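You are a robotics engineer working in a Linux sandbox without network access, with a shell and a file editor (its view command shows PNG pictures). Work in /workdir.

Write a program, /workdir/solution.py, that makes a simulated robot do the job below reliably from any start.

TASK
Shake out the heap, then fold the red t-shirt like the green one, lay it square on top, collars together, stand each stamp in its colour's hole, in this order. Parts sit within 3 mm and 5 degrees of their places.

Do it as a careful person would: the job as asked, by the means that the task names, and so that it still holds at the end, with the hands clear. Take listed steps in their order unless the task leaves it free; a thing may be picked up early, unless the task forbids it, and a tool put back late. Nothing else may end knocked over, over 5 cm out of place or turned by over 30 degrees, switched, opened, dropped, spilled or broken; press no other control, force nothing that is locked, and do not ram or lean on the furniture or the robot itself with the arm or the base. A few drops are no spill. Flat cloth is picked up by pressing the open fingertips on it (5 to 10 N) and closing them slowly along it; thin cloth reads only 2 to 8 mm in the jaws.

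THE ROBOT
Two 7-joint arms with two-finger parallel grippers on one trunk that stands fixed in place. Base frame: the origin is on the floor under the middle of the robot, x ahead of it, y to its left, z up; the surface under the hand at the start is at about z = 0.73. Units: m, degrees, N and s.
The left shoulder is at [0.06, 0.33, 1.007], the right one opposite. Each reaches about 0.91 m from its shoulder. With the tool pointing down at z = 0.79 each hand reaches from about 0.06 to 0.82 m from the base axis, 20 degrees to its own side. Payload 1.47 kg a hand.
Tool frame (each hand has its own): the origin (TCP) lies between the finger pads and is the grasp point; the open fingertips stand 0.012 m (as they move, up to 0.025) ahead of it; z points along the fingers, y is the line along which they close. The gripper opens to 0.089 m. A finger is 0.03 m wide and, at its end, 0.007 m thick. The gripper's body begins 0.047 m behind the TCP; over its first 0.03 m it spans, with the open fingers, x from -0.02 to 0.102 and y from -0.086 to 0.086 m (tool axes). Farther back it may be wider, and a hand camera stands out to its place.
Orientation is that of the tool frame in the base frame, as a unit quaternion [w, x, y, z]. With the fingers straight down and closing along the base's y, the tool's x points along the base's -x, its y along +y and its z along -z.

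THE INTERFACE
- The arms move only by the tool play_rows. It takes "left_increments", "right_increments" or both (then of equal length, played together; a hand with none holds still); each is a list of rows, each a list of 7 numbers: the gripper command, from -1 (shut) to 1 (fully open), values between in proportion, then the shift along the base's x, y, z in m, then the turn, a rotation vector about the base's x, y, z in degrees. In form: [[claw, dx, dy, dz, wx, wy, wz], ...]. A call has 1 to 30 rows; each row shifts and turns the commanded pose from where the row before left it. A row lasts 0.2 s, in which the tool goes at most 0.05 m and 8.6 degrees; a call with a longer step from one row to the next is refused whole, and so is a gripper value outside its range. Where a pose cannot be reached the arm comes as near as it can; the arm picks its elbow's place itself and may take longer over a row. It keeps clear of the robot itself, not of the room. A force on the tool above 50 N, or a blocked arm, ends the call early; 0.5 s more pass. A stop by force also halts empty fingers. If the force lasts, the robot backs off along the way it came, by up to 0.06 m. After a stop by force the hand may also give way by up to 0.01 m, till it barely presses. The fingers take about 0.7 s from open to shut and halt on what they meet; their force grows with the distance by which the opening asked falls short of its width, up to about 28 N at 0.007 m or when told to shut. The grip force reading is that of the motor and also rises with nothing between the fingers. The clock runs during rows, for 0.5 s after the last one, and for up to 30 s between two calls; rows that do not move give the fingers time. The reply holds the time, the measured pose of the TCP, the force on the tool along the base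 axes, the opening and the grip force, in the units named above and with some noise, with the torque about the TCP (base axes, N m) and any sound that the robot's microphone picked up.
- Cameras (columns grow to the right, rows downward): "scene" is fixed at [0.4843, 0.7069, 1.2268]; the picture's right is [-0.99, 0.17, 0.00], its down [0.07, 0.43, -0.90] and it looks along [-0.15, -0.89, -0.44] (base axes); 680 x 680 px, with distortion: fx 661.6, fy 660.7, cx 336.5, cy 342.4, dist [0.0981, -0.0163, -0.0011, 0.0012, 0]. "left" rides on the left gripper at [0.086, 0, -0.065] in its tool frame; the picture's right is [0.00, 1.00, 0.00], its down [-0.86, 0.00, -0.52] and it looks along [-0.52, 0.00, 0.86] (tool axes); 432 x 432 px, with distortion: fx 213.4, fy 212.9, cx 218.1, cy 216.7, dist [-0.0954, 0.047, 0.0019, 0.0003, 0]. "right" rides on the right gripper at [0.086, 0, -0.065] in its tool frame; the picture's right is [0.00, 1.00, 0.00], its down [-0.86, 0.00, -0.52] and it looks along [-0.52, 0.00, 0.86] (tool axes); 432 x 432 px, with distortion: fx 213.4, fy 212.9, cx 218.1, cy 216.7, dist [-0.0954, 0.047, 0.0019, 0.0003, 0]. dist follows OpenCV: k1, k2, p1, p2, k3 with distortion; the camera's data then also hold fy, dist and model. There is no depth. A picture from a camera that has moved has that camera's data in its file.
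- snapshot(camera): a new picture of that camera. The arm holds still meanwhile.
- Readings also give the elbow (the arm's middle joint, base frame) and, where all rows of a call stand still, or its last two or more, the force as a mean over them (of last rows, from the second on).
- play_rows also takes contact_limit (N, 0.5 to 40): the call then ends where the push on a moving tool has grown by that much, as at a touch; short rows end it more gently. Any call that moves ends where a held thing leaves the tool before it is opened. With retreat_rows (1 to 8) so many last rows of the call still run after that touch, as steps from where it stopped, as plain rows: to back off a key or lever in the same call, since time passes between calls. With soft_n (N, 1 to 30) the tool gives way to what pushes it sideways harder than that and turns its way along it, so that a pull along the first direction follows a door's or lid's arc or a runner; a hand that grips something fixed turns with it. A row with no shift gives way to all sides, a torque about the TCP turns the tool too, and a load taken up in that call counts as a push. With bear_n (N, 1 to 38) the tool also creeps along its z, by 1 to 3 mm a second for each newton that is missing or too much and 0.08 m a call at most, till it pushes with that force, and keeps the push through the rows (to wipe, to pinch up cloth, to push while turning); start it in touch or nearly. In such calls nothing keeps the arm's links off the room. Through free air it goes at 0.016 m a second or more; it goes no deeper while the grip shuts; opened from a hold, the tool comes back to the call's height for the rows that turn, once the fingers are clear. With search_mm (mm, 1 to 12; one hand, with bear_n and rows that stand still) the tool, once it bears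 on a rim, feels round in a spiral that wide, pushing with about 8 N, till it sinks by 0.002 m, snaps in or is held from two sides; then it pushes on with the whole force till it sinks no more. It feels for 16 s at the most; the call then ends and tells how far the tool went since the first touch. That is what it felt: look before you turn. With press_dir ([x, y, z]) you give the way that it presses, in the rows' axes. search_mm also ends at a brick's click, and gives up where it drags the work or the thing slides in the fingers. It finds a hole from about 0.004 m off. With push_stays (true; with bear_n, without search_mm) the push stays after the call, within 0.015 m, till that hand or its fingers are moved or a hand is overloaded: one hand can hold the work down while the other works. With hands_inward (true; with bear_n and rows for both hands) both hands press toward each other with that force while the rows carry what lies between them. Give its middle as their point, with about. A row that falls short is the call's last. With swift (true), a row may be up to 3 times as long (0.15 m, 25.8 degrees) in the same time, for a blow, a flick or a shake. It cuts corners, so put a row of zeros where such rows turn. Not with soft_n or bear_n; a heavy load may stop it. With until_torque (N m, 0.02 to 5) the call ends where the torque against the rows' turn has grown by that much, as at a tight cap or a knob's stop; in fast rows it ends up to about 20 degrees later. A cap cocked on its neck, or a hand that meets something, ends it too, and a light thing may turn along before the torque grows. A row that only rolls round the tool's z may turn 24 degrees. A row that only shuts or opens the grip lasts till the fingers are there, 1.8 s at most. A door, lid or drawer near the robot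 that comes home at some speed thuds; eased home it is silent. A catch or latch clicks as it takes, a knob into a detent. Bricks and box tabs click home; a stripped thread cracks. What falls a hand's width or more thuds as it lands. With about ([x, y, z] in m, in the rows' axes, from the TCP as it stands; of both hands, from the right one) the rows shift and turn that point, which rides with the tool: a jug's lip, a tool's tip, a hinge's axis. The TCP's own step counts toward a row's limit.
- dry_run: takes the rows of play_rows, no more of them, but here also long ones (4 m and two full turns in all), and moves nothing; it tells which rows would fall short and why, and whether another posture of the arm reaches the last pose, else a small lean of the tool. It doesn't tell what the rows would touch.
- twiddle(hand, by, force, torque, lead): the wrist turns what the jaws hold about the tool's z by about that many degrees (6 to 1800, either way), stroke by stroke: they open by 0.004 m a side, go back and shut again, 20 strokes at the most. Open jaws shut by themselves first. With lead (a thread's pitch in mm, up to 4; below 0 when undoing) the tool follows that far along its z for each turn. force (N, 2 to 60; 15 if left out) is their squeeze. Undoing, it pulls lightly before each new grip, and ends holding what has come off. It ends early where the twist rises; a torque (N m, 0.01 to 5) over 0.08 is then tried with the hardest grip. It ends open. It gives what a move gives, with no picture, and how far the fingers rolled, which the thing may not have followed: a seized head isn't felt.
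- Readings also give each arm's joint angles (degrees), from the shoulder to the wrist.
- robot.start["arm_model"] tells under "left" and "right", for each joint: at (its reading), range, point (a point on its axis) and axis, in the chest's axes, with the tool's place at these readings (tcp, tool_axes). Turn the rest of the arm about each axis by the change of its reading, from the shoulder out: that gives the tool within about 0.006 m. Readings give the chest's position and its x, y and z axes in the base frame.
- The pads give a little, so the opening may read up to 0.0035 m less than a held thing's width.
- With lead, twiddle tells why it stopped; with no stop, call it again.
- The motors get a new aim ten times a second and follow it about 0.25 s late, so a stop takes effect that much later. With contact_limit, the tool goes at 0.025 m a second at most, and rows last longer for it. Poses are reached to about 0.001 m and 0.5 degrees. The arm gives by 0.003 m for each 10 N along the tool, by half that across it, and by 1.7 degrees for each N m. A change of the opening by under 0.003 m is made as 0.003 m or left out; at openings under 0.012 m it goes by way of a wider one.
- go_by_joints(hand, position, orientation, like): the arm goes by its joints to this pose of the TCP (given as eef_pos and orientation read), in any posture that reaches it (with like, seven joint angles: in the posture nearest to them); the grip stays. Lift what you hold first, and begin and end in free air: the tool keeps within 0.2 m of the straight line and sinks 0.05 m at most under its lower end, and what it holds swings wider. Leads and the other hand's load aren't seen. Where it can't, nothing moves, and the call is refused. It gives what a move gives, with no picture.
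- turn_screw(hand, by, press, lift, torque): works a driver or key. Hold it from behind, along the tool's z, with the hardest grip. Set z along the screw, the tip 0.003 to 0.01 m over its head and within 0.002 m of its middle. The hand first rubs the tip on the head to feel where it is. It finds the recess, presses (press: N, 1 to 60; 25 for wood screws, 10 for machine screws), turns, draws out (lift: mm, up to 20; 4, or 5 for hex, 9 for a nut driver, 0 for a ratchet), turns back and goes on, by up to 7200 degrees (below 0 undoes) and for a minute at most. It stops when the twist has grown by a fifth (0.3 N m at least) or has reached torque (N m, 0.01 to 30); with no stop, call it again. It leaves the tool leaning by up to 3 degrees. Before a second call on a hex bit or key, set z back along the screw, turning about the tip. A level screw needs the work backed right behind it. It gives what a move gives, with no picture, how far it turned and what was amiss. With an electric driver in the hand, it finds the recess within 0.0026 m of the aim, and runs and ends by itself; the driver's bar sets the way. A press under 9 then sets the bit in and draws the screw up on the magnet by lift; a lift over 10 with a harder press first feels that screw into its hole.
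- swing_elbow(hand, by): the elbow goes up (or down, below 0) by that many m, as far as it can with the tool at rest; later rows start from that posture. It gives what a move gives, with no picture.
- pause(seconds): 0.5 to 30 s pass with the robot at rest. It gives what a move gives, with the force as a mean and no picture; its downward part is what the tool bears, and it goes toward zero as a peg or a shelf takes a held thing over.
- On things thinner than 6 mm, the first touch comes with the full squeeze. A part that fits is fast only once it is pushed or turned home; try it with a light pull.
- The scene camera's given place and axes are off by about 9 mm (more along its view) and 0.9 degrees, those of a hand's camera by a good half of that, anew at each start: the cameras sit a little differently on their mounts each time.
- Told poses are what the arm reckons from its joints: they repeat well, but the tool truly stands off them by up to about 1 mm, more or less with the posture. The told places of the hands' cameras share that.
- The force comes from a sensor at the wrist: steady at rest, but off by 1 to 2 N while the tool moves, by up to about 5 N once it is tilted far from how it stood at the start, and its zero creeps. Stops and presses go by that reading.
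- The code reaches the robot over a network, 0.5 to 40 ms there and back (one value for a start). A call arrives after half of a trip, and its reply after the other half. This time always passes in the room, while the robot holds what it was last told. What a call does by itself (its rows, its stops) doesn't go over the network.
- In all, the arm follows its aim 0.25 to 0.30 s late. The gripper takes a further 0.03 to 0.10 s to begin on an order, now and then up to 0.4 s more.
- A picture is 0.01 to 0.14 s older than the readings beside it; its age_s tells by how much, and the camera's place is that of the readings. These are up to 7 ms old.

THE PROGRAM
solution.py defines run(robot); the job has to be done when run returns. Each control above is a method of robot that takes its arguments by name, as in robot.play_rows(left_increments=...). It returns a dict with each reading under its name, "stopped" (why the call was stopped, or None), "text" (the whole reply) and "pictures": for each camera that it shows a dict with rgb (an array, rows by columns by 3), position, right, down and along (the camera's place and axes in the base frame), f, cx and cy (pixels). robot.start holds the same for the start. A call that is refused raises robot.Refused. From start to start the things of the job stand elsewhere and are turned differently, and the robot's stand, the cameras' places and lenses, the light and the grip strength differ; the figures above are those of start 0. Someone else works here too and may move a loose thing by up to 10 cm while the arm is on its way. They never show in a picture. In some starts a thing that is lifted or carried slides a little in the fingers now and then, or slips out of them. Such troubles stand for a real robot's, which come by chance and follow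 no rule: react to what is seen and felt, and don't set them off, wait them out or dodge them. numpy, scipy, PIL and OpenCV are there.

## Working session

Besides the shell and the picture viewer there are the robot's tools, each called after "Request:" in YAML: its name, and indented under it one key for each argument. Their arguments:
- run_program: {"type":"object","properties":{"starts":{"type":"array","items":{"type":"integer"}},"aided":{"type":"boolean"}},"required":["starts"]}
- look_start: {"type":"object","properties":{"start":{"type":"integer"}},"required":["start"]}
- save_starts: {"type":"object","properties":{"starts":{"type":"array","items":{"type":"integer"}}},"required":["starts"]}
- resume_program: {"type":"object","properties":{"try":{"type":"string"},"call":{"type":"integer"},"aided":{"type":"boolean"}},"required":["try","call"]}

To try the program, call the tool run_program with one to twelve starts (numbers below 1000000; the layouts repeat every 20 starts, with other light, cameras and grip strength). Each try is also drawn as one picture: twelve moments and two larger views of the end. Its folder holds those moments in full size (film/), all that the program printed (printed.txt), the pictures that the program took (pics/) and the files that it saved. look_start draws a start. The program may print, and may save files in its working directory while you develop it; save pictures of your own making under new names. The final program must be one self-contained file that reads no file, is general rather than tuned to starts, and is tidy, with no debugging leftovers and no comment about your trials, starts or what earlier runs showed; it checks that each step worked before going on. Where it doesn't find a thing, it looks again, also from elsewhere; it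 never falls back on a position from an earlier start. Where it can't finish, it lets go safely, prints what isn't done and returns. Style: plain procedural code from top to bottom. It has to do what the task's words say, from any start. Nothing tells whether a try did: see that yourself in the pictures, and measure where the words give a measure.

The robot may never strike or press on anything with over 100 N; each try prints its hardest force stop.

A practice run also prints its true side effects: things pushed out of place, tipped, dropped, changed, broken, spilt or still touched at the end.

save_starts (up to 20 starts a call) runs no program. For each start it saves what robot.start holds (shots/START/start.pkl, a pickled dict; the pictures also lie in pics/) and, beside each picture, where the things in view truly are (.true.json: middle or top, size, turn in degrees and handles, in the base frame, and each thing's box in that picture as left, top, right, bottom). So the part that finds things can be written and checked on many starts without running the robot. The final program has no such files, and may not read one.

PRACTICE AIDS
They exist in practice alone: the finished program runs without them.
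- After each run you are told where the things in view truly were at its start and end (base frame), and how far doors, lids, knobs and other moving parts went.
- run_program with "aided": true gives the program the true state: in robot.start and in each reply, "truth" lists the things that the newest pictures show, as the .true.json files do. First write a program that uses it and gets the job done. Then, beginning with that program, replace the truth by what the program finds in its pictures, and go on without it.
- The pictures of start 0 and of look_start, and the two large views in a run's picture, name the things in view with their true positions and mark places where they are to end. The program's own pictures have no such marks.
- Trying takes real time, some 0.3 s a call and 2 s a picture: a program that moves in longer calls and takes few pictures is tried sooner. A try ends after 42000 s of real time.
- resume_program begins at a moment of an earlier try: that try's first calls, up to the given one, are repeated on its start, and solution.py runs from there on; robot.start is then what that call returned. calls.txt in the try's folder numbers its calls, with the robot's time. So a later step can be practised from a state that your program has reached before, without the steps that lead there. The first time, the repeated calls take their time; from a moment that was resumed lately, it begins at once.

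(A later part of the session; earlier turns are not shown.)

View /workdir/tmp/a.png

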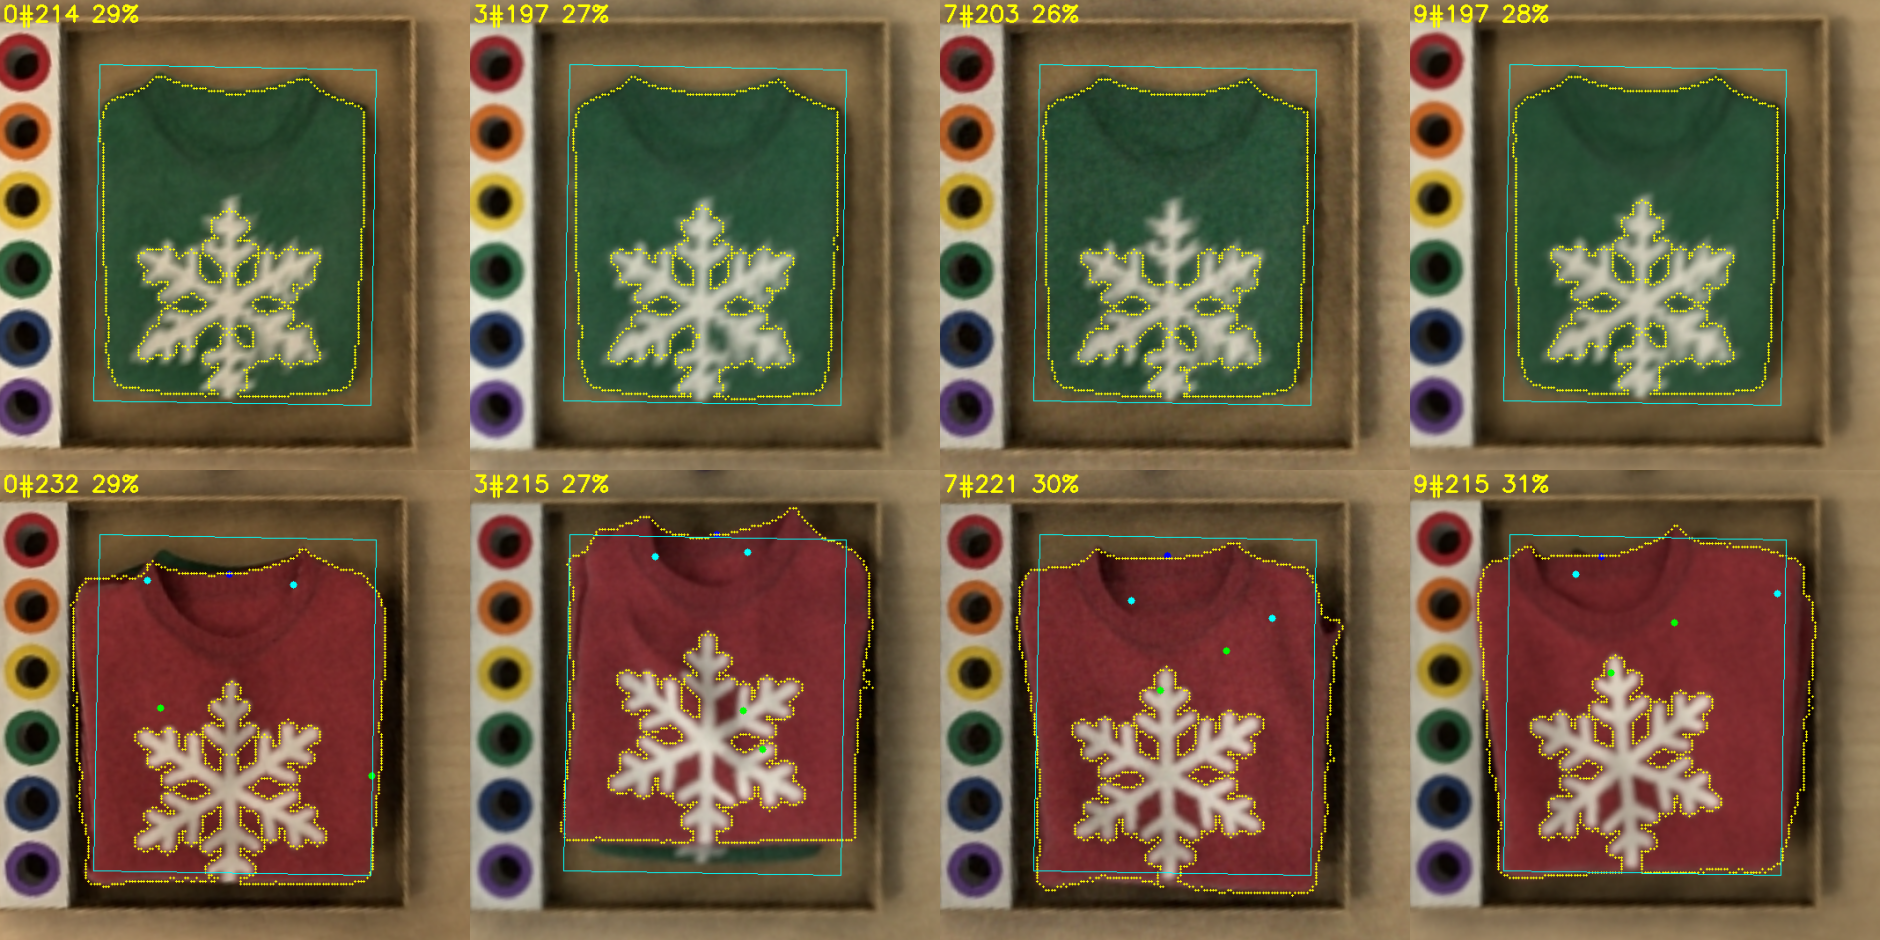

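```bash
cd /workdir; ls; wc -l src/*.py dev/*.py; cat src/a_*.py src/b_motion.py
```

```text
__pycache__
dev
pics
runs
shots
solution.py
src
start0
tmp
    57 src/a_head.py
   262 src/b_motion.py
   206 src/c_see.py
   145 src/d_shirt.py
   393 src/e_cloth.py
   231 src/f_stamps.py
    22 src/g_main.py
   151 dev/base.py
   118 dev/cfake.py
    30 dev/crep.py
    19 dev/e1.py
    43 dev/e2.py
   126 dev/e3.py
    26 dev/e4.py
    10 dev/events.py
    26 dev/fake.py
    38 dev/film.py
     4 dev/ids.py
    61 dev/kfake.py
    26 dev/kin.py
    13 dev/m_full.py
    18 dev/m_stamps.py
    40 dev/off.py
    20 dev/sheet.py
    34 dev/show.py
    13 dev/srep.py
    32 dev/vis.py
    47 dev/wrap.py
  2211 total
"""Shake out a t-shirt, fold it, lay it on the folded one and stand the stamps in their holes.

A hand's state is (x, y, z, yaw, lean x, lean y, opening): the hand's camera looks toward
`yaw`, the fingers close across that direction and point `lean` degrees off straight down.
"""
import time
from itertools import zip_longest

import cv2
import numpy as np
from scipy.ndimage import map_coordinates
from scipy.optimize import least_squares, linear_sum_assignment
from scipy.spatial.distance import cdist
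from scipy.spatial.transform import Rotation

HANDS = ('left', 'right')
DOWN = np.diag([-1.0, 1.0, -1.0])
TABLE = 0.73
WIDE = 0.0888
HOME = {'left': (0.44, 0.40, 1.10), 'right': (0.52, -0.27, 1.12)}
CAMERA = np.array([0.086, 0, -0.065])

STRIP_Z = TABLE + 0.024
RING_RADIUS = 0.020
RING_PITCH = 0.0462
STAMP_RADIUS = 0.011
STAMP_HEIGHT = 0.056

# Shares of red, green and blue under white light: the six colours, the tray's card and the table.
COLOURS = ('red', 'orange', 'yellow', 'green', 'blue', 'purple')
TINTS = np.array([(0.572, 0.209, 0.219), (0.551, 0.302, 0.147), (0.475, 0.401, 0.124), (0.270, 0.417, 0.313),
                  (0.261, 0.303, 0.436), (0.333, 0.233, 0.434), (0.447, 0.345, 0.208)])
WOOD = np.array([0.383, 0.338, 0.279])

state = {}


def unit(v):
    return np.asarray(v, float) / max(np.linalg.norm(v), 1e-9)


def length(v):
    return np.linalg.norm(v, axis=-1)


def angle(v):
    return float(np.degrees(np.arctan2(v[1], v[0])))


def heading(degrees):
    return np.stack([np.cos(np.radians(degrees)), np.sin(np.radians(degrees))], -1)


def wrap(degrees):
    return (degrees + 180) % 360 - 180


# ---------------------------------------------------------------- moving

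def at(xy=None, z=None, yaw=None, lean=None, width=None):
    """A hand's state; what is left out stays as it was."""
    s = np.full(7, np.nan)
    for place, value in ((slice(0, 2), xy), (2, z), (3, yaw), (slice(4, 6), lean), (6, width)):
        if value is not None:
            s[place] = value
    return s


def filled(first, *changes):
    """The states that follow from a first one by a series of changes."""
    states = [first]
    for change in changes:
        states.append(np.where(np.isnan(change), states[-1], change))
    return np.array(states)


def frame(s):
    lean = Rotation.from_rotvec(s[..., [5, 4, 4]] * [1, -1, 0], degrees=True)
    return (lean * Rotation.from_rotvec(s[..., 3:4] * [0, 0, 1], degrees=True)).as_matrix() @ DOWN


def reading(hand, name):
    return np.array(state['reply'][hand + '_' + name], float)


def tool_axes(hand):
    return Rotation.from_quat(np.roll(reading(hand, 'orientation'), -1)).as_matrix()


def measured(hand, near):
    """The state that the hand reads, with the opening and the nearest yaw of `near`."""
    axes = tool_axes(hand)
    lean = unit(axes[:2, 2]) * np.degrees(np.arccos(np.clip(-axes[2, 2], -1, 1)))
    level = Rotation.from_rotvec([-lean[1], lean[0], 0], degrees=True).apply(axes[:, 0])
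    return np.array([*reading(hand, 'eef_pos'), near[3] + wrap(angle(-level) - near[3]), *lean, near[6]])


def call(name, **arguments):
    state['reply'] = getattr(state['robot'], name)(**arguments)
    return state['reply']


def go(*legs, **options):
    """Moves along straight legs, each {hand: state}; tells whether the end was reached.

    A leg may also give its least number of `rows`, or the longest `step` of a row.
    """
    hands = [h for h in HANDS if any(h in leg for leg in legs)]
    track = {h: [state['aim'][h]] for h in hands}
    for leg in legs:
        ends = {h: filled(track[h][-1], leg.get(h, at())) for h in hands}
        step = leg.get('step', 0.048)
        need = max(max(length((b - a)[:3]) / step, length((b - a)[3:6]) / (160 * max(step, 0.048))) for a, b in ends.values())
        rows = max(leg.get('rows', 1), int(np.ceil(need)))
        for h, (a, b) in ends.items():
            track[h] += list(np.linspace(a, b, rows + 1)[1:])
    for first in range(0, len(track[hands[0]]) - 1, 30):
        part = {h: np.array(track[h][first:first + 31]) for h in hands}
        rows = {}
        for h, s in part.items():
            turns = Rotation.from_matrix(frame(s[1:]) @ frame(s[:-1]).transpose(0, 2, 1)).as_rotvec(degrees=True)
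            rows[h + '_increments'] = np.c_[np.clip(2 * s[1:, 6] / WIDE - 1, -1, 1), np.diff(s[:, :3], axis=0), turns].tolist()
        reply = call('play_rows', **rows, **options)
        short = bool(reply['stopped']) or 'out of reach' in reply['text']
        for h, s in part.items():
            nearest = s[np.argmin(length(s[:, :3] - reading(h, 'eef_pos')))]
            state['aim'][h] = measured(h, nearest) if short else s[-1]
        if short:
            return False
    return True


def shoulder(hand):
    return np.array(state['model'][hand]['point'][0]) + state['chest']


def reach_lean(hand, xy, z):
    """The least lean, away from the shoulder or toward it, at which the arm reaches a place with ease."""
    away = np.asarray(xy) - shoulder(hand)[:2]
    leans = np.arange(-30.0, 65.0)
    cos, sin = heading(leans).T
    out = length(away) - 0.076 * cos - 0.247 * sin
    wrist = np.hypot(out, z - shoulder(hand)[2] + 0.247 * cos - 0.076 * sin)
    return unit(away) * leans[np.argmin(np.maximum(wrist - 0.61, 0) + np.maximum(0.16 - out, 0) + 1e-5 * np.abs(leans))]


# ---------------------------------------------------------------- choosing postures

TOOL_BALLS = np.array([[0, 0, -0.25], [0, 0, -0.17], [0, 0, -0.10], [0, 0.045, -0.06], [0, -0.045, -0.06], [0.088, 0, -0.078],
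                       [-0.036, 0, -0.085], [0, 0, 0]])
BALL_RADII = np.array([0.08, 0.065, 0.06, 0.08, 0.06, 0.05, 0.05, 0.045, 0.045, 0.042, 0.03, 0.03, 0.03, 0.028, 0.025])
ELBOW_TO_WALL = 0.14
ARM_TO_ARM = 0.01
SWIVELS = (0, 14, -14, 28, -28, 42, -42, 58, -58)
SWING = np.array([0.06, 0.15, 0.3, 0.5, 0.7, 0.85, 0.94, 1.0])
CLEAR_Z = TABLE + 0.14


def arm_pose(hand, joints):
    """For many sets of joint angles: the TCP, the tool's axes and each joint's point and axis."""
    model = state['model'][hand]
    axes, origin = np.tile(np.eye(3), (len(joints), 1, 1)), np.tile(state['chest'], (len(joints), 1))
    points, directions = [], []
    for point, axis, change in zip(np.array(model['point']), np.array(model['axis']), (joints - model['at']).T):
        points.append(axes @ point + origin)
        directions.append(axes @ axis)
        axes = axes @ Rotation.from_rotvec(np.outer(change, axis), degrees=True).as_matrix()
        origin = points[-1] - axes @ point
    return axes @ model['tcp'] + origin, axes @ np.array(model['tool_axes']).T, np.stack(points, 1), np.stack(directions, 1)


def step_toward(hand, joints, states):
    """One least-norm step of the joints toward the states, as the robot's own solver takes it."""
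    tcp, axes, points, directions = arm_pose(hand, joints)
    jacobian = np.concatenate([np.cross(directions, tcp[:, None] - points), directions], 2)
    error = np.c_[states[:, :3] - tcp, Rotation.from_matrix(frame(states) @ axes.transpose(0, 2, 1)).as_rotvec()]
    push = np.linalg.solve(jacobian.transpose(0, 2, 1) @ jacobian + 1e-4 * np.eye(6), error[..., None])
    return joints + np.clip(np.degrees(jacobian @ push)[..., 0], -30, 30)


def postures(hand, states, swivels):
    """The joint angles that reach the states with the elbow swung aside by so many degrees."""
    signs = np.array([1, 1, 1] if hand == 'right' else [-1, 1, -1])
    bearings = np.array([angle(s[:2] - shoulder(hand)[:2]) for s in states])
    joints = np.tile([0.0, 10, 0, 105, 0, 85, 0], (len(states), 1))
    joints[:, 0], joints[:, 6] = signs[0] * bearings, signs[0] * wrap(bearings + 180 - states[:, 3])
    for _ in range(6):
        joints = step_toward(hand, joints * [1, 1, 0, 1, 1, 1, 1], states)
    line = arm_pose(hand, joints)[2][:, 5] - shoulder(hand)
    swing = Rotation.from_rotvec(line * (swivels / length(line))[:, None], degrees=True)
    upper = (swing * Rotation.from_euler('ZYZ', signs * joints[:, :3], degrees=True)).as_euler('ZYZ', degrees=True)
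    upper = signs * wrap(np.where(np.abs(wrap(upper[:, :1] - bearings[:, None])) > 90, upper * (1, -1, 1) + (180, 0, 180), upper))
    for rounds in range(9):
        joints = step_toward(hand, np.c_[upper, joints[:, 3:]] if rounds < 5 else joints, states)
    return wrap(joints)


def arm_balls(hand, joints):
    """Balls that cover the arm, and the room (m) left to the wall, the table, the robot's own parts and the arm's limits."""
    tcp, axes, points, directions = arm_pose(hand, joints)
    top, elbow, wrist = points[:, 1], points[:, 3], points[:, 5]
    links = np.stack([(top + elbow) / 2, elbow, elbow - 0.06 * directions[:, 3], (2 * elbow + wrist) / 3, (elbow + 2 * wrist) / 3,
                      wrist - 0.045 * directions[:, 5], wrist + 0.045 * directions[:, 5]], 1)
    balls = np.concatenate([links, tcp[:, None] + TOOL_BALLS @ axes.transpose(0, 2, 1)], 1)
    low, high = np.array(state['model'][hand]['range']).T
    return balls, np.min([(balls[..., 1] - BALL_RADII).min(1) - state['wall'],
                          (balls[..., 2] - BALL_RADII)[:, :-1].min(1) - TABLE,
                          (length(balls[..., :2]) - BALL_RADII).min(1),
                          (length(balls[:, 9:, :2] - shoulder(hand)[:2]) - BALL_RADII[9:]).min(1) - 0.06,
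                          0.003 * (np.minimum(joints - low, high - joints).min(1) - 5),
                          0.643 - length(wrist - top)], 0)


def rehearse_swing(hand, start, end):
    """The balls along the joints' straight ways between postures, and the least room on each way."""
    start, end = np.broadcast_arrays(start, end)
    balls, room = arm_balls(hand, (start + (end - start) * SWING[:, None, None]).reshape(-1, 7))
    balls, room = balls.reshape(len(SWING), len(start), -1, 3), room.reshape(len(SWING), -1)
    first, tips = arm_pose(hand, start)[0], balls[:, :, -1]
    astray = length(tips - first - (tips[-1] - first) * SWING[:, None, None])
    height = (balls[..., 2] - BALL_RADII).min(2) - TABLE - STAMP_HEIGHT
    sinking = np.minimum(first[:, 2], tips[-1, :, 2]) - tips[..., 2]
    return list(balls), np.min([room + 0.01 * (1 - SWING[:, None]), 0.2 - astray, height, 0.045 - sinking], (0, 1))


def home(hand):
    """The state and the posture in which a hand waits."""
    s = at(HOME[hand][:2], HOME[hand][2], 180, (0, 0), WIDE)
    return s, postures(hand, s[None], np.zeros(1))[0]


def rehearse(hand, ways):
    """Tries each way with the arm's model, from several postures, with the swings to it and home again.

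    Gives for each trial: the way's number, the first posture, the balls along it and the least room.
    """
    number = np.repeat(np.arange(len(ways)), len(SWIVELS))
    states = np.array([np.r_[way, filled(way[-1], at(z=max(way[-1][2], CLEAR_Z)))[1:]] for way in ways])[number]
    first = joints = postures(hand, states[:, 0], np.tile(SWIVELS, len(ways)))
    coming, room = rehearse_swing(hand, reading(hand, 'joint angles'), first)
    track = []
    for a, b in zip(states.transpose(1, 0, 2), states.transpose(1, 0, 2)[1:]):
        steps = int(max(length((b - a)[:, :3]).max() / 0.1, length((b - a)[:, 3:6]).max() / 24)) + 1
        for quarter in np.array_split(np.linspace(a, b, 4 * steps + 1)[1:], 4):
            for between in quarter:
                before, joints = joints, step_toward(hand, joints, between)
                singular = np.hypot(np.sin(np.radians(joints[:, 1])), np.cos(np.radians(joints[:, 2])))
                room = np.min([room, 0.005 * (20 - np.abs(joints - before).max(1)), 0.15 * (singular - 0.2)], 0)
            balls, free = arm_balls(hand, joints)
            room = np.min([room, free, 0.5 * (balls[:, 1, 1] - state['wall'] - ELBOW_TO_WALL)], 0)
            track.append(balls)
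    leaving, free = rehearse_swing(hand, joints, home(hand)[1])
    # The left arm comes first and leaves last.
    if hand == 'left':
        track = coming + coming[-1:] * len(SWING) + track + track[-1:] * len(SWING) + leaving
    else:
        track = coming[:1] * len(SWING) + coming + track + leaving + leaving[-1:] * len(SWING)
    return number, first, np.stack(track, 1), np.minimum(room, free)


def best_plan(ways, costs=None):
    """Of each hand's possible ways (rows of states, all equally long) the roomiest set.

    Gives its room and {hand: (way, first posture)}; a hand without ways keeps still.
    """
    trials = {}
    for h in HANDS:
        if h in ways:
            number, first, balls, room = rehearse(h, ways[h])
            worth = np.minimum(room, 0.04) + 0.05 * room - 2e-5 * np.abs(first - reading(h, 'joint angles'))[:, :3].max(1)
            worth -= (np.asarray(costs[h])[number] if costs else 0) + (room < 0)
            ranks = np.argsort(np.argsort(-worth.reshape(-1, len(SWIVELS)), 1), 1).ravel()
            keep = np.argsort(0.01 * ranks - worth)[:70 if len(ways) == 2 else 300]
            trials[h] = number[keep], first[keep], balls[keep], room[keep], worth[keep]
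        else:
            trials[h] = None, None, arm_balls(h, reading(h, 'joint angles')[None])[0][None], np.ones(1), np.zeros(1)
    left, right = trials['left'], trials['right']
    gaps = np.inf
    for a, b in zip_longest(left[2].swapaxes(0, 1), right[2].swapaxes(0, 1), fillvalue=min(left[2], right[2], key=np.size)[:, 0]):
        gaps = np.minimum(gaps, cdist(a.reshape(-1, 3), b.reshape(-1, 3)))
    gaps = gaps.reshape(len(left[2]), len(BALL_RADII), len(right[2]), -1) - BALL_RADII - BALL_RADII[:, None, None]
    apart = gaps.min((1, 3)) - ARM_TO_ARM
    worth = left[4][:, None] + right[4] + np.minimum(apart, 0.04) + 0.05 * apart - (apart < 0)
    picks = dict(zip(HANDS, np.unravel_index(np.argmax(worth), worth.shape)))
    room = min(apart[picks['left'], picks['right']], *(trials[h][3][picks[h]] for h in HANDS))
    state['worth'] = worth.max()
    return room, {h: (np.array(ways[h][trials[h][0][picks[h]]]), trials[h][1][picks[h]]) for h in ways}


def swing(hand, s, joints):
    """Takes an arm by its joints to a state; tells whether it got there in the posture asked."""
    try:
        reply = call('go_by_joints', hand=hand, position=s[:3].tolist(), like=joints.tolist(),
                     orientation=np.roll(Rotation.from_matrix(frame(s)).as_quat(), 1).tolist())
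    except state['robot'].Refused:
        return False
    s = np.r_[s[:6], state['aim'][hand][6]]
    state['aim'][hand] = measured(hand, s) if reply['stopped'] else s
    return not reply['stopped'] and length(reading(hand, 'elbow') - arm_pose(hand, joints[None])[2][0, 3]) < 0.03


def begin_plan(plan):
    """Sets the fingers and swings the arms to the first states of their ways."""
    openings = {h: at(width=way[0, 6]) for h, (way, _) in plan.items() if abs(way[0, 6] - state['aim'][h][6]) > 0.003}
    if openings:
        go(openings)
    return all(swing(h, plan[h][0][0], plan[h][1]) for h in HANDS if h in plan)


def go_home(*hands):
    """Lifts the hands clear of the table and swings the arms home, the right one first."""
    low = {h: at(z=CLEAR_Z) for h in hands if state['aim'][h][2] < CLEAR_Z - 0.005}
    if low:
        go(low)
    for hand in sorted(hands, reverse=True):
        for z in (TABLE + 0.22, TABLE + 0.3, HOME[hand][2]):
            if swing(hand, *home(hand)):
                break
            go({hand: at(z=z)})
```

```bash
cd /workdir; cat src/c_see.py src/d_shirt.py
```

```text
# ---------------------------------------------------------------- seeing

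def snapshot(hand):
    picture = dict(state['robot'].snapshot(camera=hand)['pictures'][hand])
    picture['told'] = np.array(picture['position']), np.array([picture['right'], picture['down'], picture['along']])
    picture['white'] = state['white'].get(hand)
    return corrected(picture, state['mount'][hand])


def corrected(picture, mount):
    """The picture with its camera put right by a shift (m) and a turn (rad) in the camera's axes."""
    place, axes = picture['told']
    return dict(picture, place=place + mount[:3] @ axes, axes=Rotation.from_rotvec(mount[3:]).as_matrix() @ axes)


def project(picture, xy, z):
    """The pixels (column, row) at which places show; far off the picture where they can't."""
    xy = np.asarray(xy, float)
    seen = (np.concatenate([xy, np.broadcast_to(z, xy.shape[:-1])[..., None]], -1) - picture['place']) @ picture['axes'].T
    depth = np.maximum(seen[..., 2], 1e-3)
    x, y = seen[..., 0] / depth, seen[..., 1] / depth
    k1, k2, p1, p2, k3 = picture['dist']
    r2 = x * x + y * y
    gain = 1 + r2 * (k1 + r2 * (k2 + r2 * k3))
    u = picture['cx'] + picture['f'] * (x * gain + 2 * p1 * x * y + p2 * (r2 + 2 * x * x))
    v = picture['cy'] + picture['fy'] * (y * gain + p1 * (r2 + 2 * y * y) + 2 * p2 * x * y)
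    return np.where((r2 < 3)[..., None], np.stack([u, v], -1), -1e4)


def unproject(picture, pixels, z):
    """The places at height z that pixels show."""
    lens = np.array([[picture['f'], 0, picture['cx']], [0, picture['fy'], picture['cy']], [0, 0, 1]])
    flat = cv2.undistortPoints(np.asarray(pixels, float).reshape(-1, 1, 2), lens, np.array(picture['dist'], float))[:, 0]
    rays = np.c_[flat, np.ones(len(flat))] @ picture['axes']
    return picture['place'][:2] + rays[:, :2] * (z - picture['place'][2]) / rays[:, 2:]


def colours_at(picture, xy, z):
    """The colours that a picture shows at a two-dimensional array of places."""
    pixels = project(picture, xy, z).astype(np.float32)
    return cv2.remap(picture['rgb'].astype(np.float32), pixels[..., 0], pixels[..., 1], cv2.INTER_LINEAR)


def grid(low, high, step):
    return np.stack(np.meshgrid(np.arange(low[0], high[0], step), np.arange(low[1], high[1], step), indexing='ij'), -1)


def leanings(rgb, white):
    """How far each colour departs from the table's toward each of the tints."""
    balanced = np.asarray(rgb) / white + 0.01
    return (balanced / balanced.sum(-1, keepdims=True) - WOOD) @ (TINTS - WOOD).T / length(TINTS - WOOD)


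def dye(picture, places, z, colour):
    """How strongly (0 to 1) a picture shows a colour at each of the places."""
    toward = leanings(colours_at(picture, places, z), picture['white'])
    own = toward[..., COLOURS.index(colour)]
    return np.clip(own / 0.1 - 0.5, 0, 1) * (own == toward.max(-1))


def shows(picture, places, z, colour):
    return dye(picture, places, z, colour) > 0.55


def patches(mask):
    """The connected parts of a mask, the largest first."""
    count, labels, stats, _ = cv2.connectedComponentsWithStats(mask.astype(np.uint8))
    return [labels == 1 + k for k in np.argsort(-stats[1:, cv2.CC_STAT_AREA])[:12]]


def ring_scores(picture, around, span, step, blur):
    """For the places near a place: how much whiter it is just outside a ring about them than inside it."""
    reach = step * round(0.025 / step)
    off = (length(grid((-reach, -reach), (reach + step / 2,) * 2, step)) - RING_RADIUS) / blur
    edge = off * np.exp(-off ** 2 / 2) * (off < (reach - RING_RADIUS) / blur)
    edge /= np.where(edge > 0, edge[edge > 0].sum(), -edge[edge < 0].sum())
    places = grid(np.array(around) - span - reach, np.array(around) + span + reach, step)
    view = colours_at(picture, places, STRIP_Z)
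    scores = cv2.filter2D(np.sqrt(view.min(-1) / max(np.percentile(view.min(-1), 98), 1)), -1, edge)
    scores[cv2.erode(view.max(-1), np.ones(edge.shape)) == 0] = 0
    inner = slice(len(edge) // 2, -(len(edge) // 2))
    return places[inner, inner], scores[inner, inner]


def ring_near(picture, guess):
    """The middle of the coloured ring that lies on white near a place, or None."""
    places, scores = ring_scores(picture, guess, 0.012, 0.0004, 0.0012)
    weights = np.maximum(scores - 0.85 * scores.max(), 0) + 1e-12
    middle = np.average(places.reshape(-1, 2), 0, weights.ravel())
    rays = np.array([RING_RADIUS - 0.003, RING_RADIUS + 0.003])[:, None, None] * heading(np.arange(0, 360, 2))
    inside, outside = colours_at(picture, middle + rays, STRIP_Z).min(-1).reshape(2, 18, 10).mean(-1)
    return middle if np.sum(outside > 1.15 * inside + 1) >= 15 else None


def find_rings(picture, around, span):
    """The row of six rings near a place: {colour: middle} and the strip's white, or None."""
    step = 0.002
    places, scores = ring_scores(picture, around, span, step, 0.002)
    peaks = np.argwhere((scores == cv2.dilate(scores, np.ones((11, 11)))) & (scores > 0.05))
    best, row = 0.05, None
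    for a in peaks:
        for b in peaks[np.abs(length(peaks - a) * step / (5 * RING_PITCH) - 1) < 0.09]:
            cells = np.linspace(a, b, 6)
            weakest = map_coordinates(scores, cells.T, order=1).min()
            if weakest > best:
                best, row = weakest, places[0, 0] + cells * step
    if row is None or sum(ring_near(picture, middle) is not None for middle in row) < 4:
        return None
    between = (row[1:] + row[:-1])[:, None] / 2 + np.outer((-0.014, 0.014), heading(angle(row[-1] - row[0]) + 90))
    white = np.median(colours_at(picture, between, STRIP_Z), (0, 1))
    tints = np.median(colours_at(picture, row[:, None] + 0.016 * heading(np.arange(0, 360, 20)), STRIP_Z), 1)
    order = linear_sum_assignment(leanings(tints, white).T[:6], maximize=True)[1]
    return dict(zip(COLOURS, row[order])), white


def look(hand, target, z, distance, turn=0):
    """A picture of a place from above, past the fingers, or None.

    The hand is turned by `turn` from the arm's easiest yaw, as far as the arm allows.
    """
    away = unit(np.asarray(target) - shoulder(hand)[:2])
    sight = np.array([-np.sin(np.radians(15)), 0, np.cos(np.radians(15))])
    ways, costs = [], []
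    for extra in (0, -20, 20, -45, 45):
        for lean in (0, -12, 12, 24, 36):
            yaw = angle(away) + 180 + turn + extra
            s = at((0, 0), 0, yaw, lean * away - 15 * heading(yaw), WIDE)
            s[:3] = np.r_[target, z] - frame(s) @ (distance * sight + CAMERA)
            ways.append(s[None])
            costs.append(2e-4 * abs(extra) + 5e-4 * abs(lean))
    room, plan = best_plan({hand: ways}, {hand: costs})
    note('look', hand, target, room, plan[hand][0][0], plan[hand][1].round())
    if room < 0:
        return None
    picture = snapshot(hand) if begin_plan(plan) and go({hand: at(), 'rows': 2}) else None
    go_home(hand)
    return picture


def strip_middle():
    return np.mean(list(state['rings'].values()), 0)


def tray_pose():
    """The tray's middle, and the direction of its row of holes from purple to red."""
    row = angle(state['rings']['red'] - state['rings']['purple'])
    return np.r_[strip_middle() + 0.117 * heading(row - 90), row]


def find_tray():
    """Looks for the tray's row of rings, from one place after another."""
    targets = [(0.42, -0.22), (0.42, -0.05), (0.60, -0.22), (0.35, -0.30), (0.55, 0.10)]
    for target in ([strip_middle()] if 'rings' in state else []) + targets:
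        picture = look('right', target, STRIP_Z, 0.42)
        found = picture and find_rings(picture, target, 0.35)
        if found:
            rings, state['white']['right'] = found
            for colour, guess in rings.items():
                middle = ring_near(picture, guess)
                rings[colour] = guess if middle is None else middle
            state['rings'] = rings
            return dict(picture, white=found[1])
    return None


def beside_tray():
    """The middle of the table's part beyond the tray, where the stamps wait."""
    return strip_middle() + (0.24, -0.13)


def find_wall():
    """The y at which the table ends on the right."""
    picture = look('right', beside_tray(), TABLE, 0.42)
    if picture is None:
        return state['wall']
    places = grid(beside_tray() - (0.08, 0.45), beside_tray() + (0.08, 0), 0.002)
    view = colours_at(picture, places, TABLE) / picture['white']
    return places[0, np.argmax(np.mean(view[..., 0] > 1.18 * view[..., 2], 0) > 0.5), 1]


def calibrate(hand):
    """Finds how a hand's camera truly sits, from the rings as seen from several sides."""
    sightings = []
    for aside, distance, turn in ((0.02, 0.52, 0), (0, 0.25, -90), (0, 0.25, 90), (0.16, 0.36, -30), (-0.14, 0.36, -30)):
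        picture = look(hand, strip_middle() + (0, aside), STRIP_Z, distance, turn if hand == 'right' else -turn)
        found = picture and find_rings(picture, strip_middle(), 0.25)
        if found:
            state['white'][hand] = found[1]
            middles = [ring_near(picture, guess) for guess in found[0].values()]
            sightings += [(picture, k, project(picture, middle, STRIP_Z)) for k, middle in enumerate(middles) if middle is not None]
    if len(sightings) < 20:
        return False

    def errors(guess):
        off = [project(corrected(picture, guess[:6]), guess[6 + 2 * k:8 + 2 * k], STRIP_Z) - pixel for picture, k, pixel in sightings]
        return np.r_[np.ravel(off), 0.4 * guess[:6] / np.repeat([0.005, 0.008], 3)]

    fit = least_squares(errors, np.r_[state['mount'][hand], np.ravel(list(state['rings'].values()))], x_scale=0.001)
    note('calibrate', hand, len(sightings), fit.x[:6], np.std(fit.fun), fit.x[6:8], fit.x[-2:])
    if np.std(fit.fun) > 0.8:
        return False
    state['mount'][hand] = fit.x[:6]
    state['rings'] = dict(zip(COLOURS, fit.x[6:].reshape(6, 2)))
    return True




# ---------------------------------------------------------------- seeing the shirt

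# Half of the spread shirt's outline: across from its middle line, and up from its hem.
HEM, ARMPIT, CUFF_LOW, CUFF, SHOULDER, NECK = np.array([(0.16, 0), (0.158, 0.25), (0.189, 0.241), (0.243, 0.327), (0.135, 0.396), (0.052, 0.438)])
HALF = np.array([(0, 0), HEM, ARMPIT, CUFF_LOW, CUFF, SHOULDER, NECK, (0.03, 0.427), (0, 0.423)])
OUTLINE = np.r_[HALF, HALF[-2:0:-1] * (-1, 1)]
CORNER = np.array([(0.04, 0), HEM, (0.159, 0.15)])
COLLAR = np.r_[[(0.12, 0.404)], OUTLINE[6:11], [(-0.12, 0.404)]]
CHEST, THROAT, SLEEVE = np.array([(0, 0.22), HALF[-1], (0.19, 0.361)])
CELL = 0.002


def placed(pose, points):
    """Where points of a pattern lie at a pose: (x, y, the direction of the pattern's second axis)."""
    pose, points = np.asarray(pose), np.asarray(points)
    return pose[..., :2] + points[..., :1] * heading(pose[..., 2] - 90) + points[..., 1:] * heading(pose[..., 2])


def local(pose, places):
    """The reverse of `placed`."""
    pose = np.asarray(pose)
    off = places - pose[..., :2]
    return np.stack([(off * heading(pose[..., 2] - 90)).sum(-1), (off * heading(pose[..., 2])).sum(-1)], -1)


def along(corners, step=0.006):
    """Points along a line through some corners."""
    return np.concatenate([np.linspace(a, b, int(length(b - a) / step) + 2)[:-1] for a, b in zip(corners, corners[1:])])


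def garment(picture, around, z, tint):
    """The largest patch of a tint in a picture: the places of its cloth, its rim and its print; or None."""
    places = grid(np.array(around) - 0.45, np.array(around) + 0.45, CELL)
    dyed = np.uint8(dye(picture, places, z, tint) > 0.3)
    closed = cv2.morphologyEx(dyed, cv2.MORPH_CLOSE, cv2.getStructuringElement(cv2.MORPH_ELLIPSE, (5, 5)))
    rim = max(cv2.findContours(closed, cv2.RETR_EXTERNAL, cv2.CHAIN_APPROX_NONE)[0], key=cv2.contourArea, default=None)
    if rim is None or cv2.contourArea(rim) * CELL ** 2 < 0.005:
        return None
    cloth = cv2.fillPoly(np.zeros_like(closed), [rim], 1)
    inner = cv2.erode(cv2.fillPoly(np.zeros_like(closed), [cv2.convexHull(rim)], 1), np.ones((7, 7)))
    view = colours_at(picture, places, z) / picture['white']
    white = (view[..., 0] < 1.18 * view[..., 2]) & (view.min(-1) > 0.45)
    return {'cloth': places[cloth > 0], 'rim': places[rim[:, 0, 1], rim[:, 0, 0]], 'print': places[white & (inner > dyed)]}


def work_pose():
    """The free part of the table; the hands work side by side along its second axis."""
    return np.array([0.495, strip_middle()[1] + 0.36, 70])


def see_shirt():
    """The red shirt as it lies on the table, seen from right above it; or None."""
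    for shift in ((0, 0), (0, 0.25), (0, -0.25), (0.2, 0), (-0.2, 0)):
        target = state.get('shirt place', work_pose()[:2]) + shift
        for _ in range(3):
            picture = look('left', target, TABLE, 0.58)
            shirt = picture and garment(picture, target, TABLE + 0.004, 'red')
            if not shirt:
                break
            middle = (shirt['rim'].min(0) + shirt['rim'].max(0)) / 2
            if length(middle - target) < 0.05:
                return shirt
            target = state['shirt place'] = middle
        if shirt:
            return shirt
    return None


def box_of(seen, toward):
    """The pose of a garment's bounding box, with its second axis nearest to a direction, and its size."""
    turn = cv2.minAreaRect(seen['rim'].astype(np.float32))[2]
    turn += 90 * round(wrap(toward - turn) / 90)
    rim = local((0, 0, turn), seen['rim'])
    return np.r_[placed((0, 0, turn), (rim.min(0) + rim.max(0)) / 2), turn], np.ptp(rim, axis=0)


def see_pile(tint):
    """The pose (toward its collar) and the size of the folded shirt that lies uppermost in the tray; or None."""
    for shift in ((0, -0.14), (0.06, -0.10), (-0.06, -0.10)):
        target = strip_middle() + shift
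        picture = look('right', target, STRIP_Z, 0.40)
        seen = picture and garment(picture, target, STRIP_Z + (0.012 if tint == 'red' else -0.004), tint)
        if seen and len(seen['print']) > 200:
            box, size = box_of(seen, tray_pose()[2])
            ends = box[2] + 90 * (size[0] > size[1]) + np.array([0, 180])
            return box_of(seen, ends[np.argmax(heading(ends) @ (box[:2] - np.median(seen['print'], 0)))])
    return None


def nudged(pose, pivot, span, step, turns):
    """Poses near a pose: a point of the pattern is shifted, and the pattern turned about it."""
    shifts = grid((-span, -span), (span + 1e-6, span + 1e-6), step).reshape(-1, 2)
    poses = np.array([(*(placed(pose, pivot) + shift), pose[2] + turn) for shift in shifts for turn in turns])
    return np.c_[placed(poses, -pivot), poses[:, 2]]


def distance_to(outline):
    """A function that tells how far places lie outside an outline (below 0: inside it)."""
    low = outline.min(0) - 0.1
    inside = np.zeros(grid(low, outline.max(0) + 0.1, CELL).shape[:2], np.uint8)
    cv2.fillPoly(inside, [np.round((outline - low) / CELL)[:, ::-1].astype(np.int32)], 1)
    off = CELL * (cv2.distanceTransform(1 - inside, cv2.DIST_L2, 5) - cv2.distanceTransform(inside, cv2.DIST_L2, 5) + inside)
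    return lambda places: map_coordinates(off, np.moveaxis((places - low) / CELL, -1, 0), order=0, mode='nearest')


def fit_pattern(shirt):
    """The pose at which the spread shirt's outline best follows the rim."""
    outside = distance_to(OUTLINE)

    def scores(poses, blur):
        gaps = outside(local(poses[:, None], shirt['rim'][::5]))
        return (np.exp(-(gaps / blur) ** 2) - np.clip(gaps / 0.03, 0, 1)).sum(1)

    poses = nudged(np.r_[shirt['cloth'].mean(0) - CHEST, 90], CHEST, 0.08, 0.01, range(0, 360, 4))
    poses = np.concatenate([nudged(pose, CHEST, 0.008, 0.002, range(-3, 4)) for pose in poses[np.argsort(-scores(poses, 0.012))[:12]]])
    return poses[np.argmax(scores(poses, 0.006))]


def fit_part(shirt, pose, corners):
    """Fits a stretch of the outline to the rim near where it should be; gives its pose and its misfit."""
    points, outside = along(np.array(corners)), distance_to(shirt['rim'])
    for span, step, turns in ((0.04, 0.004, range(-18, 19, 3)), (0.003, 0.001, range(-2, 3))):
        poses = nudged(pose, points.mean(0), span, step, turns)
        misfits = np.sqrt(np.mean(outside(placed(poses[:, None], points)) ** 2, 1))
        pose = poses[np.argmin(misfits)]
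    return pose, misfits.min()


def survey(shirt):
    """Adds to a seen shirt its pose, which of its parts lie clean, and how far it is from lying spread."""
    pose, area = fit_pattern(shirt), len(shirt['cloth']) * CELL ** 2
    fits = {side: fit_part(shirt, pose, CORNER * (side, 1)) for side in (1, -1)}
    collar, collar_misfit = fit_part(shirt, pose, COLLAR)
    hems = {side: placed(fit, HEM * (side, 1)) for side, (fit, misfit) in fits.items() if misfit < (0.007 if area > 0.11 else 0.0045) and area > 0.07}
    shirt.update(area=area, hems=hems, collar=collar if collar_misfit < 0.007 and area > 0.07 else None, misfit=1.0)
    if len(hems) == 2 and shirt['collar'] is not None:
        foot = (hems[1] + hems[-1]) / 2
        pose = np.r_[foot, angle(placed(collar, THROAT) - foot)]
        body = np.r_[along(CORNER), along(CORNER * (-1, 1)), along(COLLAR)]
        shirt['misfit'] = np.sqrt(np.mean(distance_to(shirt['rim'])(placed(pose, body)) ** 2))
    shirt['pose'], across = pose, local(pose, shirt['rim'])[:, 0]
    shirt['sleeves'] = {side: (side * across).max() for side in (1, -1)}
    return shirt
```

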